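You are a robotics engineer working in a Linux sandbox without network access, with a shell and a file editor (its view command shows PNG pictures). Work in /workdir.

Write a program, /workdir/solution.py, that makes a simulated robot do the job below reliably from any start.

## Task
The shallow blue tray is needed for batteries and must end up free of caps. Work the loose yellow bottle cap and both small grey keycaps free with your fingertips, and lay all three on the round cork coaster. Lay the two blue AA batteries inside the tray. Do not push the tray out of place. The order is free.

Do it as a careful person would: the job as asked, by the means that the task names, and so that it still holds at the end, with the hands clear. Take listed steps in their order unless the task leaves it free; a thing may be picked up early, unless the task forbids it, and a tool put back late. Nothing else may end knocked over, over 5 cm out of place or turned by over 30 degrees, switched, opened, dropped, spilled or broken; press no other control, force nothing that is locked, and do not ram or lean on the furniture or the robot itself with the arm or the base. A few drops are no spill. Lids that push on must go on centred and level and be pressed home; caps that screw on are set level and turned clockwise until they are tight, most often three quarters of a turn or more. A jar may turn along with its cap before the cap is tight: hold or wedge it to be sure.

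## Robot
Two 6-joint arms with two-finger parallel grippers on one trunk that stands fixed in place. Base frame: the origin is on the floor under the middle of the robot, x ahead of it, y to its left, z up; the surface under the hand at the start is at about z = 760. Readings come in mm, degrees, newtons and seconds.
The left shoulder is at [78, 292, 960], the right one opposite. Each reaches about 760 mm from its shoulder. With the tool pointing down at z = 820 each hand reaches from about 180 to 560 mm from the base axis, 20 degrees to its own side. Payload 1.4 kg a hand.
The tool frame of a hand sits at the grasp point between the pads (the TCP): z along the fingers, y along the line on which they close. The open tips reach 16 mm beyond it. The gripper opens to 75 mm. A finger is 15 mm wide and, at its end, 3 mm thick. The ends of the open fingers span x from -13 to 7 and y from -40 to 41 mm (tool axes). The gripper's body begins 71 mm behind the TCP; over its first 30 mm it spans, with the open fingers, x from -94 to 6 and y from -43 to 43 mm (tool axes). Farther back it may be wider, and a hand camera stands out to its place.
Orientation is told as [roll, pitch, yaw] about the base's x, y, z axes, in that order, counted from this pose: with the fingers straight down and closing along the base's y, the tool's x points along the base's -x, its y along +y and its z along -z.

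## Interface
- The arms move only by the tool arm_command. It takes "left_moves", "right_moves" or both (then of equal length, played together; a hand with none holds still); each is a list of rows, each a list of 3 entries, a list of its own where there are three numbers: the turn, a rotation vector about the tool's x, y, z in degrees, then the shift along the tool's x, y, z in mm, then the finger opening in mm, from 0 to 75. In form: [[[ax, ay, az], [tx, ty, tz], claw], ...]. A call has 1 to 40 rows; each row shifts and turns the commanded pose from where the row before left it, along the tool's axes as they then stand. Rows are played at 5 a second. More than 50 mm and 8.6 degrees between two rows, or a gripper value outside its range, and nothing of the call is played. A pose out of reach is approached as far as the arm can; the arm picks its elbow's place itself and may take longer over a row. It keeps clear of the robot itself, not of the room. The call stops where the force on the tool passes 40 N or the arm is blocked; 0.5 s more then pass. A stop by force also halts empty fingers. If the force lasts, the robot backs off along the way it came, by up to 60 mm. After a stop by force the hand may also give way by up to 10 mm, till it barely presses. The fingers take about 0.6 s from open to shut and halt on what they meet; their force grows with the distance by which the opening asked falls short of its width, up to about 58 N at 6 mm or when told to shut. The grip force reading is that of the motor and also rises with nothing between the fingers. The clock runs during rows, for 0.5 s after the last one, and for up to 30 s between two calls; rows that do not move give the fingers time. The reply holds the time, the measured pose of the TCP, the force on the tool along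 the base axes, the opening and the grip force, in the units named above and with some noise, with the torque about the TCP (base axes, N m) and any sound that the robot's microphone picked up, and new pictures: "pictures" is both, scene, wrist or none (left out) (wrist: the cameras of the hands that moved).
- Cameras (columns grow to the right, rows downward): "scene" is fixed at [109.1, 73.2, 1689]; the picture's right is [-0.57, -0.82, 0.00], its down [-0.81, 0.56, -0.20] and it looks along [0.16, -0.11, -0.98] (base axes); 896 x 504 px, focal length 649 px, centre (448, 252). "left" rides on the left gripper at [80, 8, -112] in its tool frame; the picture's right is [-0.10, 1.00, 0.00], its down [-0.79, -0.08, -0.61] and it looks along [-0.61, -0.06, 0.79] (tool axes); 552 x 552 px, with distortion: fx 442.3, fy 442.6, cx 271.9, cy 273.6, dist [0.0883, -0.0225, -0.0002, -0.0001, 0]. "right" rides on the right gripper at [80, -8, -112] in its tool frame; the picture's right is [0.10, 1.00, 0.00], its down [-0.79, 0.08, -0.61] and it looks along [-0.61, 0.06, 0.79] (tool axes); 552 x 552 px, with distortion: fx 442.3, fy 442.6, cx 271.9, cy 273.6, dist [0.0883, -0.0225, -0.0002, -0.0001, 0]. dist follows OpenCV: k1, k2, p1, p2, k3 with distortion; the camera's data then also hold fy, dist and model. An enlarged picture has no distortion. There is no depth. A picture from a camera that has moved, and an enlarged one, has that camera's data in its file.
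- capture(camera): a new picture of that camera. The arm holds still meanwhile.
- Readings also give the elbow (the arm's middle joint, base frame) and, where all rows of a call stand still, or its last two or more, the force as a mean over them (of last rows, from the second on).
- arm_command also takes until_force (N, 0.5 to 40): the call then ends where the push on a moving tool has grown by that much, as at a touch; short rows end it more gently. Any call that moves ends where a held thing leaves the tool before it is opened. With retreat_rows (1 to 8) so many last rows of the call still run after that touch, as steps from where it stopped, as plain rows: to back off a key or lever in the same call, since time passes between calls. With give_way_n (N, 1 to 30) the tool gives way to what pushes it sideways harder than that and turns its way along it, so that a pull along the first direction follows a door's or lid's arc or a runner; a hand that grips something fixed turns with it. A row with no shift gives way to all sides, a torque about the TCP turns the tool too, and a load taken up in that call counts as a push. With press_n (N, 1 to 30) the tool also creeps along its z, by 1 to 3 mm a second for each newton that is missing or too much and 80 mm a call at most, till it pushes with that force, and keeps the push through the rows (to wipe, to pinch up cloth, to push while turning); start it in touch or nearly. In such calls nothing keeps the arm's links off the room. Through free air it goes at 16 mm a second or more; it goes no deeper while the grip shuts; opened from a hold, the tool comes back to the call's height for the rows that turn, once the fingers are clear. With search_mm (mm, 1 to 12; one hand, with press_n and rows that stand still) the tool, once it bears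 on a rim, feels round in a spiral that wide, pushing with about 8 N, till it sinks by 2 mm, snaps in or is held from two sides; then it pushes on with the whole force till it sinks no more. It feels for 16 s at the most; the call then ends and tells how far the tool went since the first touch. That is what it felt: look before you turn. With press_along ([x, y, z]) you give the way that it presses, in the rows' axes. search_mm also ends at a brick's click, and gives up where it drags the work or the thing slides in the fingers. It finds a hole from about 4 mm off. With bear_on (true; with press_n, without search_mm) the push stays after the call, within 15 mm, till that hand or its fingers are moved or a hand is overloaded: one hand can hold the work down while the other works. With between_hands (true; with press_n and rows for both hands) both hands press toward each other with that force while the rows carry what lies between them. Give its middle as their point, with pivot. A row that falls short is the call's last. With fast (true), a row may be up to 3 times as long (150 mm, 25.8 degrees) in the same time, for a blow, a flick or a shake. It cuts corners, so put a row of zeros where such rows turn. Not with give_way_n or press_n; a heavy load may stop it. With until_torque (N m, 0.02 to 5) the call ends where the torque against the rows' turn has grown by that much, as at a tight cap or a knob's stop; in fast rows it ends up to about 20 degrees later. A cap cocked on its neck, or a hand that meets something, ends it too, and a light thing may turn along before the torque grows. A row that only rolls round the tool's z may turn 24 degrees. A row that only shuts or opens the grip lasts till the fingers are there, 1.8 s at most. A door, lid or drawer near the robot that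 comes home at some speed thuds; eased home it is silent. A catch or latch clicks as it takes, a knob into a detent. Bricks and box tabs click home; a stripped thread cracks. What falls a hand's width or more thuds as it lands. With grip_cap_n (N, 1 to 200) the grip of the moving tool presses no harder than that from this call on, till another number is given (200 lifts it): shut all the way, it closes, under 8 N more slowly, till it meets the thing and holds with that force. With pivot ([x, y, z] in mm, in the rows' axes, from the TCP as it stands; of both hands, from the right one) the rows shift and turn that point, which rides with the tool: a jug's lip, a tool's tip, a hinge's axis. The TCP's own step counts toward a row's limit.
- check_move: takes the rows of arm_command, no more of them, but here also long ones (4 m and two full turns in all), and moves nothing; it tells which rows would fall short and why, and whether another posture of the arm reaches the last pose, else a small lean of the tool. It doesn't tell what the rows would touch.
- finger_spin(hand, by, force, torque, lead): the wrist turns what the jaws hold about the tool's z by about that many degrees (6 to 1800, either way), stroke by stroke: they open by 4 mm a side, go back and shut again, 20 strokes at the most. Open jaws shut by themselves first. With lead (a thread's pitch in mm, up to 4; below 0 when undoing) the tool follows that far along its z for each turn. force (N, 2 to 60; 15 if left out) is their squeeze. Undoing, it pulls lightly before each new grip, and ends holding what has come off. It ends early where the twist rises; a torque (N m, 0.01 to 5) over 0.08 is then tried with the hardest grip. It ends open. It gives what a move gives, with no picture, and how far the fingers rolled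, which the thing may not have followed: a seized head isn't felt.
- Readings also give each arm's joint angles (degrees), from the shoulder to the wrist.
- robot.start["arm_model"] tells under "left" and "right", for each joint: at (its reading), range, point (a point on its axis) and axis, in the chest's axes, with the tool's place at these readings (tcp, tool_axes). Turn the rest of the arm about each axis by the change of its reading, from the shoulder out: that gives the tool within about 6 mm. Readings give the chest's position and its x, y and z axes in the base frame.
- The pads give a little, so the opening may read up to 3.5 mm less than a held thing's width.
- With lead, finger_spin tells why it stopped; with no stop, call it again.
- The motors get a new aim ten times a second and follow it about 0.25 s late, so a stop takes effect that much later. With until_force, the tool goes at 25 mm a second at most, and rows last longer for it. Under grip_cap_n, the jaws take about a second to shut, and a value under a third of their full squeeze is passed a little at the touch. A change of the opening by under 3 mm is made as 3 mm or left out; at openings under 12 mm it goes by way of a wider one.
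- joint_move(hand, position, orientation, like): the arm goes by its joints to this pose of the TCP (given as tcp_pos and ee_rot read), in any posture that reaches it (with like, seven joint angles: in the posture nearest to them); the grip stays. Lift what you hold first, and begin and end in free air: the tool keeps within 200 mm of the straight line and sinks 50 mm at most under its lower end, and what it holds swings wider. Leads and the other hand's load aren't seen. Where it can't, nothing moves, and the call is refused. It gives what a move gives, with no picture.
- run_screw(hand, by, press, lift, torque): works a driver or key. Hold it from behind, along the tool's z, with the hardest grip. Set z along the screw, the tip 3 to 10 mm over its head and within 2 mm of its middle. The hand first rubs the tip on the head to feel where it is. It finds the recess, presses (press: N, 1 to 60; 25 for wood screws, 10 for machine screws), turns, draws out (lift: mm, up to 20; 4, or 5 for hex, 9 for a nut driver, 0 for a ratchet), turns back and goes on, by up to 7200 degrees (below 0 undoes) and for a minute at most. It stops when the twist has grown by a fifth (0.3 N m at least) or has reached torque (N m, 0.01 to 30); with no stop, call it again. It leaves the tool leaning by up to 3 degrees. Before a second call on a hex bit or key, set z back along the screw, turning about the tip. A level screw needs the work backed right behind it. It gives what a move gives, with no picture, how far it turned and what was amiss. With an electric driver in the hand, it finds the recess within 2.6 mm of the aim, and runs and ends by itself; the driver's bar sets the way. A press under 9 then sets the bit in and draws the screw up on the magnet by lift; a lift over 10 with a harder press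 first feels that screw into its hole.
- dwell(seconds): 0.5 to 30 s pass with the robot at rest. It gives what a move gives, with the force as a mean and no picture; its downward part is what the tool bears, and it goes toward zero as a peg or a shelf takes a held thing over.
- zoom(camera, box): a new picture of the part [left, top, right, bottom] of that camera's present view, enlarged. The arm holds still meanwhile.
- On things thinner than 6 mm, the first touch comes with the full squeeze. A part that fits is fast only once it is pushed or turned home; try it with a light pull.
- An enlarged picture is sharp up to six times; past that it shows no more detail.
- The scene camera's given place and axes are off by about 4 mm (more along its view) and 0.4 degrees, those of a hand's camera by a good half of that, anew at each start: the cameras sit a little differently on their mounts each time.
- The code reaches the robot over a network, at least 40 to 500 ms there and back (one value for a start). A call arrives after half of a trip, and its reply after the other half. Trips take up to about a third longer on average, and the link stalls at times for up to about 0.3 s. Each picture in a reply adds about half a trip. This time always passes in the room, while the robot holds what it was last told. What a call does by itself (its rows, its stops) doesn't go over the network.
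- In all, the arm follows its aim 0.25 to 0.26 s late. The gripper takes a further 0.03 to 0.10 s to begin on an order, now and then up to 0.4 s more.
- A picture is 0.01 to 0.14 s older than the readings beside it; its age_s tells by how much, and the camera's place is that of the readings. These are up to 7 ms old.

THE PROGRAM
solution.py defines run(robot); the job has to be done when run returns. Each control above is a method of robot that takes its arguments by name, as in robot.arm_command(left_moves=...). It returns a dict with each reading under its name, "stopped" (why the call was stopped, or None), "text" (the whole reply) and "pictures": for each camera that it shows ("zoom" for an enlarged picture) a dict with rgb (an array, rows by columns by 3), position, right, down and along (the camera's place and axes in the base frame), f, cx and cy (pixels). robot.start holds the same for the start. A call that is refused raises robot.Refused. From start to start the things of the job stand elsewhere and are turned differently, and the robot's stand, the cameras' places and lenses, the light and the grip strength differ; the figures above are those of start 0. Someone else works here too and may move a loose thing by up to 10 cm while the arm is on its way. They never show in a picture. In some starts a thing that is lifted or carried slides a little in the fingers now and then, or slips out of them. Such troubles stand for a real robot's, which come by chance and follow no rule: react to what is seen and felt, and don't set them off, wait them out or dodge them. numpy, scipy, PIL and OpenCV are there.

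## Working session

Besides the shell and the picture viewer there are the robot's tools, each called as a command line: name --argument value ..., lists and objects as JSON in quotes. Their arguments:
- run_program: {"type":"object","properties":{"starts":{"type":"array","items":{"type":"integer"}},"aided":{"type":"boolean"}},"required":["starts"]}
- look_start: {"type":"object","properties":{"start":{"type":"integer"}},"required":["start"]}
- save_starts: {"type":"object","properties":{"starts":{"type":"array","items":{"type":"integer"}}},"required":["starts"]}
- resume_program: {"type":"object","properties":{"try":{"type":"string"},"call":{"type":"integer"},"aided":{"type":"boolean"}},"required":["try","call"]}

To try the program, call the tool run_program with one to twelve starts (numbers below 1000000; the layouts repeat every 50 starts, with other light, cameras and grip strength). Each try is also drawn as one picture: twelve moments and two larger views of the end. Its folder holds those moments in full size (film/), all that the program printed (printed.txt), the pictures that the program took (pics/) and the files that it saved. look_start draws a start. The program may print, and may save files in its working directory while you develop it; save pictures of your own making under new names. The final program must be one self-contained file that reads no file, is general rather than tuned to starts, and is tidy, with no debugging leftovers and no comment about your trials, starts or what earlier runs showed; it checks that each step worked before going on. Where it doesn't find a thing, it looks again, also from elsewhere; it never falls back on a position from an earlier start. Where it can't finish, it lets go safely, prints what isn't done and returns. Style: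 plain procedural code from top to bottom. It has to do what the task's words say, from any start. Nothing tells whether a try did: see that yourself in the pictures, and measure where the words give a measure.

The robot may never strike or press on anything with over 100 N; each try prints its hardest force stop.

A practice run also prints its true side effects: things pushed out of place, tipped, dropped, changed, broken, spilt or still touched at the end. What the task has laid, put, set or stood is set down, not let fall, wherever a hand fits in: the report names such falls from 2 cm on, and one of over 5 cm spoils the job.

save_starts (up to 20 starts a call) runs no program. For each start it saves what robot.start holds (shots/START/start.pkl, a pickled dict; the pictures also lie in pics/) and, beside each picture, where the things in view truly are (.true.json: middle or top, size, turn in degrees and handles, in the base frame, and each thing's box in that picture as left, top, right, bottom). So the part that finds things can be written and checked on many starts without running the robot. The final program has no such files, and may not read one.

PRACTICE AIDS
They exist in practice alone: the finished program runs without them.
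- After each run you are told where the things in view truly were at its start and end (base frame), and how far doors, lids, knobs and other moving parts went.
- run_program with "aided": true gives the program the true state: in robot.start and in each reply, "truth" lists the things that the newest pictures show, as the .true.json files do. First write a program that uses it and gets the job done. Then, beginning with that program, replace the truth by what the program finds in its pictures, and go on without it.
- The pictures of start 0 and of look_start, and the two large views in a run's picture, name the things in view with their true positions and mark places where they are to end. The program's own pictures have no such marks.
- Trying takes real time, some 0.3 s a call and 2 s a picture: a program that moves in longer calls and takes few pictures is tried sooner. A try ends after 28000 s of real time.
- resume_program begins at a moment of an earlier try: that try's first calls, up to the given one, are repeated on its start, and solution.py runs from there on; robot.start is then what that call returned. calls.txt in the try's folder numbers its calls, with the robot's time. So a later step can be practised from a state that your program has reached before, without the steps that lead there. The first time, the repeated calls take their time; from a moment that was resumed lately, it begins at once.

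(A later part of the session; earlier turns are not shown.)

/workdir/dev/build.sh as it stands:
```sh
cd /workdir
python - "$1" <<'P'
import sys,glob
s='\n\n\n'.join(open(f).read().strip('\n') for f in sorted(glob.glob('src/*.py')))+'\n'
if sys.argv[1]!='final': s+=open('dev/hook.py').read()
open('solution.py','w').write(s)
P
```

run_program --starts '[228,235,236,237,238,239,250,251]' --aided true

```text
start 228: the program ran to its end; ended at 296 s after 178 calls; force stops 0; side effects: none; picture: runs/028_start228/film.png
truly, at the start (base frame, mm): lid middle [450.0, -25.0, 770.0], turned 180.0 degrees; coaster middle [324.0, 104.0, 763.0], turned 12.0 degrees; spare w keycap middle [465.0, 28.0, 768.0], turned 180.0 degrees; spare a keycap middle [435.0, 28.0, 768.0], turned 180.0 degrees; alkaline battery middle [485.0, -185.0, 767.0], turned -153.0 degrees; battery tray top [450.0, 0.0, 763.0], turned 180.0 degrees; alkaline battery middle [287.0, -100.0, 767.0], turned 124.0 degrees; battery tray middle [450.0, 0.0, 767.0], turned 180.0 degrees; mobile phone middle [615.0, 37.0, 764.0], turned -156.0 degrees; orange memory stick middle [572.0, -73.0, 764.0], turned -76.0 degrees; teal memory stick middle [564.0, -110.0, 764.0], turned -108.0 degrees; remote dim key middle [582.0, -238.0, 771.0], slid to -0.0 (shut 0.0, open 2.0); light strip remote middle [590.0, -205.0, 765.0], turned 180.0 degrees; remote colour key middle [595.0, -207.0, 771.0], slid to -0.0 (shut 0.0, open 2.0); remote power key middle [607.0, -177.0, 771.0], slid to -0.0 (shut 0.0, open 2.0); microfibre cloth middle [693.0, 345.0, 763.0], its own corners [[799.0, 480.0, 763.0], [561.0, 451.0, 763.0], [586.0, 210.0, 764.0], [829.0, 238.0, 764.0]], 100% lying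 open
truly, at the end (base frame, mm): lid middle [310.0, 126.0, 772.0], turned -134.0 degrees; coaster middle [324.0, 104.0, 763.0], turned 12.0 degrees; spare w keycap middle [312.0, 83.0, 770.0], turned 144.0 degrees; spare a keycap middle [345.0, 108.0, 770.0], turned 147.0 degrees; alkaline battery middle [452.0, 24.0, 771.0], turned -180.0 degrees; battery tray top [450.0, 0.0, 763.0], turned 180.0 degrees; alkaline battery middle [450.0, -20.0, 771.0], turned -179.0 degrees; remote dim key middle [582.0, -238.0, 771.0], slid to -0.0 (shut 0.0, open 2.0); light strip remote middle [590.0, -205.0, 765.0], turned 180.0 degrees; remote colour key middle [595.0, -207.0, 771.0], slid to -0.0 (shut 0.0, open 2.0); battery tray middle [450.0, 0.0, 767.0], turned 180.0 degrees; teal memory stick middle [564.0, -110.0, 764.0], turned -108.0 degrees; remote power key middle [607.0, -177.0, 771.0], slid to -0.0 (shut 0.0, open 2.0)
truly, parts that move: remote dim key slides from 0 (shut) to 2 (open) mm: -0 at the start, -0 to -0 on the way, -0 at the end; remote colour key slides from 0 (shut) to 2 (open) mm: -0 at the start, -0 to -0 on the way, -0 at the end; remote power key slides from 0 (shut) to 2 (open) mm: -0 at the start, -0 to -0 on the way, -0 at the end
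Done.

start 235: the program ran to its end; ended at 657 s after 284 calls; force stops 0; side effects: none; picture: runs/028_start235/film.png
truly, at the start (base frame, mm): lid middle [500.0, -75.0, 770.0], turned -180.0 degrees; coaster middle [475.0, 211.0, 763.0], turned -108.0 degrees; spare w keycap middle [515.0, -22.0, 768.0], turned -180.0 degrees; spare a keycap middle [485.0, -22.0, 768.0], turned -180.0 degrees; alkaline battery middle [474.0, -168.0, 767.0], turned 128.0 degrees; battery tray top [500.0, -50.0, 763.0], turned -180.0 degrees; alkaline battery middle [530.0, -319.0, 767.0], turned 70.0 degrees; battery tray middle [500.0, -50.0, 767.0], turned -180.0 degrees; teal memory stick middle [614.0, -160.0, 764.0], turned -108.0 degrees; orange memory stick middle [622.0, -122.0, 764.0], turned -76.0 degrees; remote dim key middle [632.0, -287.0, 771.0], slid to -0.0 (shut 0.0, open 2.0); light strip remote middle [640.0, -255.0, 765.0], turned -180.0 degrees; remote colour key middle [645.0, -257.0, 771.0], slid to -0.0 (shut 0.0, open 2.0); remote power key middle [657.0, -226.0, 771.0], slid to -0.0 (shut 0.0, open 2.0); mobile phone middle [665.0, -13.0, 764.0], turned -156.0 degrees
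truly, at the end (base frame, mm): lid middle [457.0, 234.0, 772.0], turned -102.0 degrees; coaster middle [475.0, 211.0, 763.0], turned -108.0 degrees; spare w keycap middle [461.0, 192.0, 770.0], turned 167.0 degrees; spare a keycap middle [496.0, 212.0, 770.0], turned 164.0 degrees; alkaline battery middle [501.0, -45.0, 771.0], turned 122.0 degrees; battery tray top [503.0, -48.0, 763.0], turned 180.0 degrees; alkaline battery middle [491.0, -77.0, 776.0], turned -1.0 degrees; battery tray middle [503.0, -48.0, 767.0], turned 180.0 degrees; remote dim key middle [632.0, -287.0, 771.0], slid to -0.0 (shut 0.0, open 2.0); light strip remote middle [640.0, -255.0, 765.0], turned -180.0 degrees
truly, parts that move: remote dim key slides from 0 (shut) to 2 (open) mm: -0 at the start, -0 to -0 on the way, -0 at the end; remote colour key slides from 0 (shut) to 2 (open) mm: -0 at the start, -0 to -0 on the way, -0 at the end; remote power key slides from 0 (shut) to 2 (open) mm: -0 at the start, -0 to -0 on the way, -0 at the end
Not done: 1 battery not brought to the tray

start 236: the program ran to its end; ended at 267 s after 163 calls; force stops 0; side effects: none; picture: runs/028_start236/film.png
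truly, at the start (base frame, mm): lid middle [500.0, -25.0, 770.0], turned 180.0 degrees; coaster middle [384.0, 213.0, 763.0], turned -108.0 degrees; spare w keycap middle [515.0, 28.0, 768.0], turned 180.0 degrees; spare a keycap middle [485.0, 28.0, 768.0], turned 180.0 degrees; alkaline battery middle [540.0, -151.0, 767.0], turned -75.0 degrees; battery tray top [500.0, 0.0, 763.0], turned 180.0 degrees; alkaline battery middle [409.0, -93.0, 767.0], turned 57.0 degrees; battery tray middle [500.0, 0.0, 767.0], turned 180.0 degrees; teal memory stick middle [614.0, -110.0, 764.0], turned -108.0 degrees; orange memory stick middle [622.0, -73.0, 764.0], turned -76.0 degrees; remote dim key middle [632.0, -238.0, 771.0], slid to -0.0 (shut 0.0, open 2.0); light strip remote middle [640.0, -205.0, 765.0], turned 180.0 degrees; remote colour key middle [645.0, -207.0, 771.0], slid to -0.0 (shut 0.0, open 2.0); remote power key middle [657.0, -177.0, 771.0], slid to -0.0 (shut 0.0, open 2.0); mobile phone middle [665.0, 37.0, 764.0], turned -156.0 degrees; wireless charging pad middle [772.0, -150.0, 764.0], turned 180.0 degrees
truly, at the end (base frame, mm): lid middle [371.0, 234.0, 772.0], turned -115.0 degrees; coaster middle [384.0, 213.0, 763.0], turned -108.0 degrees; spare w keycap middle [372.0, 191.0, 770.0], turned 148.0 degrees; spare a keycap middle [406.0, 214.0, 770.0], turned 166.0 degrees; alkaline battery middle [502.0, -25.0, 771.0], turned 0.0 degrees; battery tray top [500.0, 0.0, 763.0], turned 180.0 degrees; alkaline battery middle [498.0, 38.0, 771.0], turned 1.0 degrees; remote dim key middle [632.0, -238.0, 771.0], slid to -0.0 (shut 0.0, open 2.0)
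truly, parts that move: remote dim key slides from 0 (shut) to 2 (open) mm: -0 at the start, -0 to -0 on the way, -0 at the end; remote colour key slides from 0 (shut) to 2 (open) mm: -0 at the start, -0 to -0 on the way, -0 at the end; remote power key slides from 0 (shut) to 2 (open) mm: -0 at the start, -0 to -0 on the way, -0 at the end
Done.

start 237: the program ran to its end; ended at 270 s after 173 calls; force stops 0; side effects: none; picture: runs/028_start237/film.png
truly, at the start (base frame, mm): lid middle [450.0, -25.0, 770.0], turned 180.0 degrees; coaster middle [317.0, 93.0, 763.0], turned -166.0 degrees; spare w keycap middle [465.0, 28.0, 768.0], turned 180.0 degrees; spare a keycap middle [435.0, 28.0, 768.0], turned 180.0 degrees; alkaline battery middle [421.0, -235.0, 767.0], turned -12.0 degrees; battery tray top [450.0, 0.0, 763.0], turned 180.0 degrees; alkaline battery middle [490.0, -173.0, 767.0], turned 30.0 degrees; battery tray middle [450.0, 0.0, 767.0], turned 180.0 degrees; teal memory stick middle [564.0, -110.0, 764.0], turned -108.0 degrees; orange memory stick middle [572.0, -73.0, 764.0], turned -76.0 degrees; remote dim key middle [582.0, -238.0, 771.0], slid to -0.0 (shut 0.0, open 2.0); light strip remote middle [590.0, -205.0, 765.0], turned 180.0 degrees; remote colour key middle [595.0, -207.0, 771.0], slid to -0.0 (shut 0.0, open 2.0); remote power key middle [607.0, -177.0, 771.0], slid to -0.0 (shut 0.0, open 2.0); mobile phone middle [615.0, 37.0, 764.0], turned -156.0 degrees
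truly, at the end (base frame, mm): lid middle [305.0, 114.0, 772.0], turned -128.0 degrees; coaster middle [317.0, 93.0, 763.0], turned -166.0 degrees; spare w keycap middle [340.0, 92.0, 770.0], turned 144.0 degrees; spare a keycap middle [306.0, 70.0, 770.0], turned 141.0 degrees; alkaline battery middle [452.0, -20.0, 771.0], turned 0.0 degrees; battery tray top [450.0, 0.0, 763.0], turned 180.0 degrees; alkaline battery middle [452.0, 19.0, 771.0], turned 0.0 degrees; remote dim key middle [582.0, -238.0, 771.0], slid to -0.0 (shut 0.0, open 2.0); light strip remote middle [590.0, -205.0, 765.0], turned 180.0 degrees; remote colour key middle [595.0, -207.0, 771.0], slid to -0.0 (shut 0.0, open 2.0); battery tray middle [450.0, 0.0, 767.0], turned 180.0 degrees; teal memory stick middle [564.0, -110.0, 764.0], turned -108.0 degrees; remote power key middle [607.0, -177.0, 771.0], slid to -0.0 (shut 0.0, open 2.0)
truly, parts that move: remote dim key slides from 0 (shut) to 2 (open) mm: -0 at the start, -0 to -0 on the way, -0 at the end; remote colour key slides from 0 (shut) to 2 (open) mm: -0 at the start, -0 to -0 on the way, -0 at the end; remote power key slides from 0 (shut) to 2 (open) mm: -0 at the start, -0 to -0 on the way, -0 at the end
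Done.

start 238: the program ran to its end; ended at 299 s after 173 calls; force stops 0; side effects: none; picture: runs/028_start238/film.png
truly, at the start (base frame, mm): lid middle [450.0, 25.0, 770.0], turned 180.0 degrees; coaster middle [340.0, 279.0, 763.0], turned -164.0 degrees; spare w keycap middle [465.0, 78.0, 768.0], turned 180.0 degrees; spare a keycap middle [435.0, 78.0, 768.0], turned 180.0 degrees; alkaline battery middle [520.0, -172.0, 767.0], turned -115.0 degrees; battery tray top [450.0, 50.0, 763.0], turned 180.0 degrees; alkaline battery middle [287.0, -115.0, 767.0], turned -121.0 degrees; battery tray middle [450.0, 50.0, 767.0], turned 180.0 degrees; mobile phone middle [615.0, 87.0, 764.0], turned -156.0 degrees; teal memory stick middle [564.0, -60.0, 764.0], turned -108.0 degrees; remote dim key middle [582.0, -188.0, 771.0], slid to -0.0 (shut 0.0, open 2.0); light strip remote middle [590.0, -155.0, 765.0], turned 180.0 degrees; remote colour key middle [595.0, -157.0, 771.0], slid to -0.0 (shut 0.0, open 2.0); orange memory stick middle [572.0, -23.0, 764.0], turned -76.0 degrees; remote power key middle [607.0, -127.0, 771.0], slid to -0.0 (shut 0.0, open 2.0); microfibre cloth middle [693.0, 395.0, 763.0], its own corners [[799.0, 530.0, 763.0], [561.0, 501.0, 763.0], [586.0, 260.0, 764.0], [829.0, 288.0, 764.0]], 100% lying open
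truly, at the end (base frame, mm): lid middle [323.0, 301.0, 772.0], turned -94.0 degrees; coaster middle [340.0, 279.0, 763.0], turned -164.0 degrees; spare w keycap middle [329.0, 260.0, 770.0], turned 175.0 degrees; spare a keycap middle [362.0, 280.0, 770.0], turned 177.0 degrees; alkaline battery middle [449.0, 75.0, 771.0], turned -180.0 degrees; battery tray top [450.0, 50.0, 763.0], turned 180.0 degrees; alkaline battery middle [451.0, 32.0, 771.0], turned -180.0 degrees; battery tray middle [450.0, 50.0, 767.0], turned 180.0 degrees; remote dim key middle [582.0, -188.0, 771.0], slid to -0.0 (shut 0.0, open 2.0)
truly, parts that move: remote dim key slides from 0 (shut) to 2 (open) mm: -0 at the start, -0 to -0 on the way, -0 at the end; remote colour key slides from 0 (shut) to 2 (open) mm: -0 at the start, -0 to -0 on the way, -0 at the end; remote power key slides from 0 (shut) to 2 (open) mm: -0 at the start, -0 to -0 on the way, -0 at the end
Done.

start 239: the program ran to its end; ended at 254 s after 156 calls; force stops 0; side effects: none; picture: runs/028_start239/film.png
truly, at the start (base frame, mm): lid middle [400.0, -75.0, 770.0], turned 180.0 degrees; coaster middle [384.0, 225.0, 763.0], turned 54.0 degrees; spare w keycap middle [415.0, -22.0, 768.0], turned 180.0 degrees; spare a keycap middle [385.0, -22.0, 768.0], turned 180.0 degrees; alkaline battery middle [416.0, -310.0, 767.0], turned -47.0 degrees; battery tray top [400.0, -50.0, 763.0], turned 180.0 degrees; alkaline battery middle [271.0, -338.0, 767.0], turned -177.0 degrees; remote dim key middle [532.0, -288.0, 771.0], slid to -0.0 (shut 0.0, open 2.0); remote colour key middle [545.0, -257.0, 771.0], slid to -0.0 (shut 0.0, open 2.0); light strip remote middle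 [540.0, -255.0, 765.0], turned 180.0 degrees; battery tray middle [400.0, -50.0, 767.0], turned 180.0 degrees; teal memory stick middle [514.0, -160.0, 764.0], turned -108.0 degrees; remote power key middle [557.0, -226.0, 771.0], slid to -0.0 (shut 0.0, open 2.0); orange memory stick middle [522.0, -123.0, 764.0], turned -76.0 degrees; mobile phone middle [565.0, -13.0, 764.0], turned -156.0 degrees; wireless charging pad middle [672.0, -200.0, 764.0], turned 180.0 degrees
truly, at the end (base frame, mm): lid middle [370.0, 244.0, 772.0], turned -92.0 degrees; coaster middle [384.0, 225.0, 763.0], turned 54.0 degrees; spare w keycap middle [402.0, 230.0, 770.0], turned -179.0 degrees; spare a keycap middle [374.0, 204.0, 770.0], turned 152.0 degrees; alkaline battery middle [400.0, -71.0, 771.0], turned 0.0 degrees; battery tray top [400.0, -50.0, 763.0], turned 180.0 degrees; alkaline battery middle [399.0, -28.0, 771.0], turned -180.0 degrees; remote dim key middle [532.0, -288.0, 771.0], slid to -0.0 (shut 0.0, open 2.0); battery tray middle [400.0, -50.0, 767.0], turned 180.0 degrees; light strip remote middle [540.0, -255.0, 765.0], turned 180.0 degrees; remote colour key middle [545.0, -257.0, 771.0], slid to -0.0 (shut 0.0, open 2.0); teal memory stick middle [514.0, -160.0, 764.0], turned -108.0 degrees; remote power key middle [557.0, -226.0, 771.0], slid to -0.0 (shut 0.0, open 2.0); orange memory stick middle [522.0, -123.0, 764.0], turned -76.0 degrees
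truly, parts that move: remote dim key slides from 0 (shut) to 2 (open) mm: -0 at the start, -0 to -0 on the way, -0 at the end; remote colour key slides from 0 (shut) to 2 (open) mm: -0 at the start, -0 to -0 on the way, -0 at the end; remote power key slides from 0 (shut) to 2 (open) mm: -0 at the start, -0 to -0 on the way, -0 at the end
Done.

start 250: the program ran to its end; ended at 250 s after 161 calls; force stops 0; side effects: none; picture: runs/028_start250/film.png
truly, at the start (base frame, mm): lid middle [450.0, -25.0, 770.0], turned 180.0 degrees; coaster middle [374.0, 208.0, 763.0], turned 2.0 degrees; spare w keycap middle [465.0, 28.0, 768.0], turned 180.0 degrees; spare a keycap middle [435.0, 28.0, 768.0], turned 180.0 degrees; alkaline battery middle [410.0, -224.0, 767.0], turned 129.0 degrees; battery tray top [450.0, 0.0, 763.0], turned 180.0 degrees; alkaline battery middle [286.0, -127.0, 767.0], turned -43.0 degrees; battery tray middle [450.0, 0.0, 767.0], turned 180.0 degrees; teal memory stick middle [564.0, -110.0, 764.0], turned -108.0 degrees; orange memory stick middle [572.0, -73.0, 764.0], turned -76.0 degrees; light strip remote middle [590.0, -205.0, 765.0], turned 180.0 degrees; remote dim key middle [582.0, -238.0, 771.0], slid to -0.0 (shut 0.0, open 2.0); remote colour key middle [595.0, -207.0, 771.0], slid to -0.0 (shut 0.0, open 2.0); remote power key middle [607.0, -177.0, 771.0], slid to -0.0 (shut 0.0, open 2.0); mobile phone middle [615.0, 37.0, 764.0], turned -156.0 degrees; wireless charging pad middle [722.0, -150.0, 764.0], turned 180.0 degrees
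truly, at the end (base frame, mm): lid middle [361.0, 230.0, 772.0], turned -115.0 degrees; coaster middle [374.0, 208.0, 763.0], turned 2.0 degrees; spare w keycap middle [363.0, 191.0, 770.0], turned 163.0 degrees; spare a keycap middle [398.0, 209.0, 770.0], turned 165.0 degrees; alkaline battery middle [452.0, -23.0, 771.0], turned -180.0 degrees; battery tray top [450.0, 0.0, 763.0], turned 180.0 degrees; alkaline battery middle [450.0, 20.0, 771.0], turned 0.0 degrees; remote dim key middle [582.0, -238.0, 771.0], slid to -0.0 (shut 0.0, open 2.0); battery tray middle [450.0, 0.0, 767.0], turned 180.0 degrees; light strip remote middle [590.0, -205.0, 765.0], turned 180.0 degrees; remote colour key middle [595.0, -207.0, 771.0], slid to -0.0 (shut 0.0, open 2.0)
truly, parts that move: remote dim key slides from 0 (shut) to 2 (open) mm: -0 at the start, -0 to -0 on the way, -0 at the end; remote colour key slides from 0 (shut) to 2 (open) mm: -0 at the start, -0 to -0 on the way, -0 at the end; remote power key slides from 0 (shut) to 2 (open) mm: -0 at the start, -0 to -0 on the way, -0 at the end
Done.

start 251: the program ran to its end; ended at 263 s after 172 calls; force stops 0; side effects: none; picture: runs/028_start251/film.png
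truly, at the start (base frame, mm): lid middle [450.0, 25.0, 770.0], turned 180.0 degrees; coaster middle [323.0, 137.0, 763.0], turned -58.0 degrees; spare w keycap middle [465.0, 78.0, 768.0], turned 180.0 degrees; spare a keycap middle [435.0, 78.0, 768.0], turned 180.0 degrees; alkaline battery middle [387.0, -193.0, 767.0], turned 97.0 degrees; battery tray top [450.0, 50.0, 763.0], turned 180.0 degrees; alkaline battery middle [383.0, -40.0, 767.0], turned -87.0 degrees; battery tray middle [450.0, 50.0, 767.0], turned 180.0 degrees; teal memory stick middle [564.0, -60.0, 764.0], turned -108.0 degrees; remote dim key middle [582.0, -188.0, 771.0], slid to -0.0 (shut 0.0, open 2.0); light strip remote middle [590.0, -155.0, 765.0], turned 180.0 degrees; remote colour key middle [595.0, -157.0, 771.0], slid to -0.0 (shut 0.0, open 2.0); orange memory stick middle [572.0, -23.0, 764.0], turned -76.0 degrees; remote power key middle [607.0, -127.0, 771.0], slid to -0.0 (shut 0.0, open 2.0); mobile phone middle [615.0, 87.0, 764.0], turned -156.0 degrees; microfibre cloth middle [693.0, 395.0, 763.0], its own corners [[799.0, 530.0, 763.0], [561.0, 501.0, 763.0], [586.0, 260.0, 764.0], [829.0, 288.0, 764.0]], 100% lying open
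truly, at the end (base frame, mm): lid middle [311.0, 156.0, 772.0], turned -122.0 degrees; coaster middle [323.0, 137.0, 763.0], turned -58.0 degrees; spare w keycap middle [346.0, 139.0, 770.0], turned 151.0 degrees; spare a keycap middle [311.0, 117.0, 770.0], turned 149.0 degrees; alkaline battery middle [448.0, 28.0, 771.0], turned -180.0 degrees; battery tray top [450.0, 48.0, 763.0], turned -180.0 degrees; alkaline battery middle [449.0, 72.0, 771.0], turned -180.0 degrees; battery tray middle [450.0, 48.0, 767.0], turned -180.0 degrees; remote dim key middle [582.0, -188.0, 771.0], slid to -0.0 (shut 0.0, open 2.0); light strip remote middle [590.0, -155.0, 765.0], turned 180.0 degrees; remote colour key middle [595.0, -157.0, 771.0], slid to -0.0 (shut 0.0, open 2.0)
truly, parts that move: remote dim key slides from 0 (shut) to 2 (open) mm: -0 at the start, -0 to -0 on the way, -0 at the end; remote colour key slides from 0 (shut) to 2 (open) mm: -0 at the start, -0 to -0 on the way, -0 at the end; remote power key slides from 0 (shut) to 2 (open) mm: -0 at the start, -0 to -0 on the way, -0 at the end
Done.
```

```bash
cd /workdir && bash dev/build.sh final && export OMP_NUM_THREADS=1 OPENBLAS_NUM_THREADS=1 && python dev/sm.py '028*'; for d in runs/028*; do grep -E '^ V[0-9]+ . G' $d/dev.txt | sed -E 's/^ V[0-9]+ (.) G.*tra\[(-?[0-9]+),(-?[0-9]+),(-?[0-9]+)\].*/\1\2,\3/' | uniq | tr '\n' ' '; echo; done
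```

```text
028:228 V31 | capl19 g30.8/9.6 r30.8/13.1 i | keyl19 g15.6/7.5 r15.6/10.3 i | keyl12 g16.2/5.6 r16.2/9.5 i | batr19 g13.6/-1.3 r13.6/9.0 i | batr5 g13.6/-0.5 r13.6/8.2 i i
028:235 V88 | capl40 g31.0/6.5 r31.0/10.1 i i | keyl26 g16.2/6.9 r16.2/9.7 i | keyl26 g15.8/6.1 r15.8/9.7 i | batr19 g13.6/-0.7 i r13.6/4.1 i | batr5 g13.6/-1.6 r13.8/8.8 i | batr33r22 X@33 i | batr26r22 X@35 i | batr40r22 X@37 i | batr33r22 X@39 i | batr26r22 X@41 i | batr40r22 X@43 i | batr19r22 X@47 i | batr12r22 X@49 i | batr40r15 X@51 i | batr40r15 X@53 i | batr26r22 X@56 i | batr19r22 X@58 i | batr33r15 X@60 i | batr33r22 X@63 i | batr40r8 X@65 i | batr40 X@68 i | batr26r22 X@70 i | batr40r22 X@72 i | batr40r22 X@75 i | batr40r22 X@78 i | batr5r22 X@80 | batr26r22 X@81 i | batr26r15 X@83 i | batr33r22 X@85 i | batr12r22 X@88 tray@28[3, 2, 0]
028:236 V32 | capl26 g30.8/8.5 r30.8/11.4 i | keyl12 g15.9/7.0 r15.9/9.9 i | keyl19 g16.0/6.9 r16.0/10.3 i | batr19 g13.7/-0.2 r13.7/8.4 i | batr19 g13.7/0.0 r13.7/8.6 i i i
028:237 V32 | capl19 g31.0/8.8 r31.0/11.7 i | keyl5 g15.1/10.0 r15.1/12.5 i | keyl19 g16.1/6.2 r16.1/9.9 i | batr19 g13.4/-3.6 r13.4/9.0 i | batr5 g13.7/-1.3 r13.7/8.3 i i
028:238 V31 | capl12 g31.1/10.3 r31.1/12.9 i | keyl5 g16.0/6.3 r16.0/9.6 i | keyl19 g15.8/7.2 r15.8/10.2 i | batr33 g13.4/0.9 r13.4/7.2 i | batr19 g13.7/-2.6 r13.4/8.3 i i
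028:239 V29 | capl19 g30.8/7.8 r30.8/10.3 i | keyl19 g15.7/8.0 r15.7/10.2 i | keyl5 g15.7/7.9 r15.7/11.9 i | batr5 g13.6/0.5 r13.6/7.8 i | batr5 g13.6/-1.4 r13.6/6.5 i i
028:250 V29 | capl12 g30.8/8.9 r30.8/12.0 i | keyl5 g15.0/8.2 r15.0/11.7 i | keyl19 g15.0/8.8 r15.0/11.6 i | batr19 g13.6/0.7 r13.6/8.7 i | batr12 g13.6/-0.9 r13.6/9.4 i i
028:251 V30 | capl5 g31.2/9.9 r31.2/13.0 i | keyl5 g14.7/9.1 r24.0/9.3 g15.6/7.2 r15.6/9.8 i | keyl19 g16.5/5.6 r16.5/8.7 i | batr26 g13.5/1.0 r13.5/9.0 i | batr12 g13.5/-0.9 r13.5/7.2 i i tray@20[0, -2, 0] 
    w k: @0[465,78,768] @14[464,47,768] @21[346,139,770]
r446,5 r444,0 r444,2 l444,2 l447,5 l448,4 l448,2 l451,-2 l452,0 l453,1 l454,2 l453,2 r443,1 r442,2 r443,0 r442,-1 r441,1 
r493,-44 r492,-44 r490,-42 l490,-42 l491,-43 l494,-42 l491,-44 l490,-43 l493,-42 l492,-44 l492,-42 l493,-42 r487,-43 r489,-45 r487,-45 r492,-44 r490,-44 r489,-43 r488,-47 r488,-45 r486,-48 r487,-46 r483,-48 r484,-46 r482,-49 r484,-45 r481,-49 r483,-47 r480,-51 r482,-46 r480,-49 r479,-50 r478,-50 r482,-48 r480,-49 r483,-48 r478,-52 r481,-48 r476,-51 r481,-49 r482,-48 r477,-51 r480,-48 r477,-51 r481,-49 r477,-53 r480,-47 r482,-49 r475,-53 r479,-48 r474,-52 r480,-50 r480,-49 r474,-53 r480,-50 r474,-53 r479,-49 r473,-55 r478,-49 r480,-49 r470,-54 r476,-49 r478,-50 r470,-54 r476,-48 r475,-50 r471,-51 r477,-50 r473,-54 r477,-49 r472,-54 r477,-49 r478,-50 r474,-52 
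r492,4 r494,2 r489,1 l489,1 l484,2 l481,0 l479,0 l480,0 r488,2 r488,0 r487,-2 r487,1 r486,1 r488,-1 l482,0 
r450,3 r451,4 l451,4 l453,7 l452,9 l446,11 l453,6 l453,8 l454,9 l454,8 l454,9 r446,0 r445,-1 r448,0 r447,1 r447,2 
l458,46 r458,46 r460,44 r460,45 l460,45 l462,47 l462,48 l464,45 l462,47 l463,47 l464,47 l464,48 r463,46 r464,47 r462,48 r464,47 
r389,-41 r390,-47 r390,-46 l390,-46 l388,-45 l390,-46 l388,-49 l387,-48 l387,-47 l389,-46 l387,-47 r387,-47 r387,-48 
r450,3 r452,1 r453,3 l453,3 l453,10 l453,11 l455,7 l454,9 l454,10 l455,9 l455,10 r454,5 r454,3 r453,4 
l443,47 r443,47 r443,46 r440,44 l440,44 l443,47 l445,47 l443,45 r443,44 l446,44 l448,45 l449,46 l449,47 l447,43 r443,44 r442,40 r445,38 r442,39 r443,39 
```

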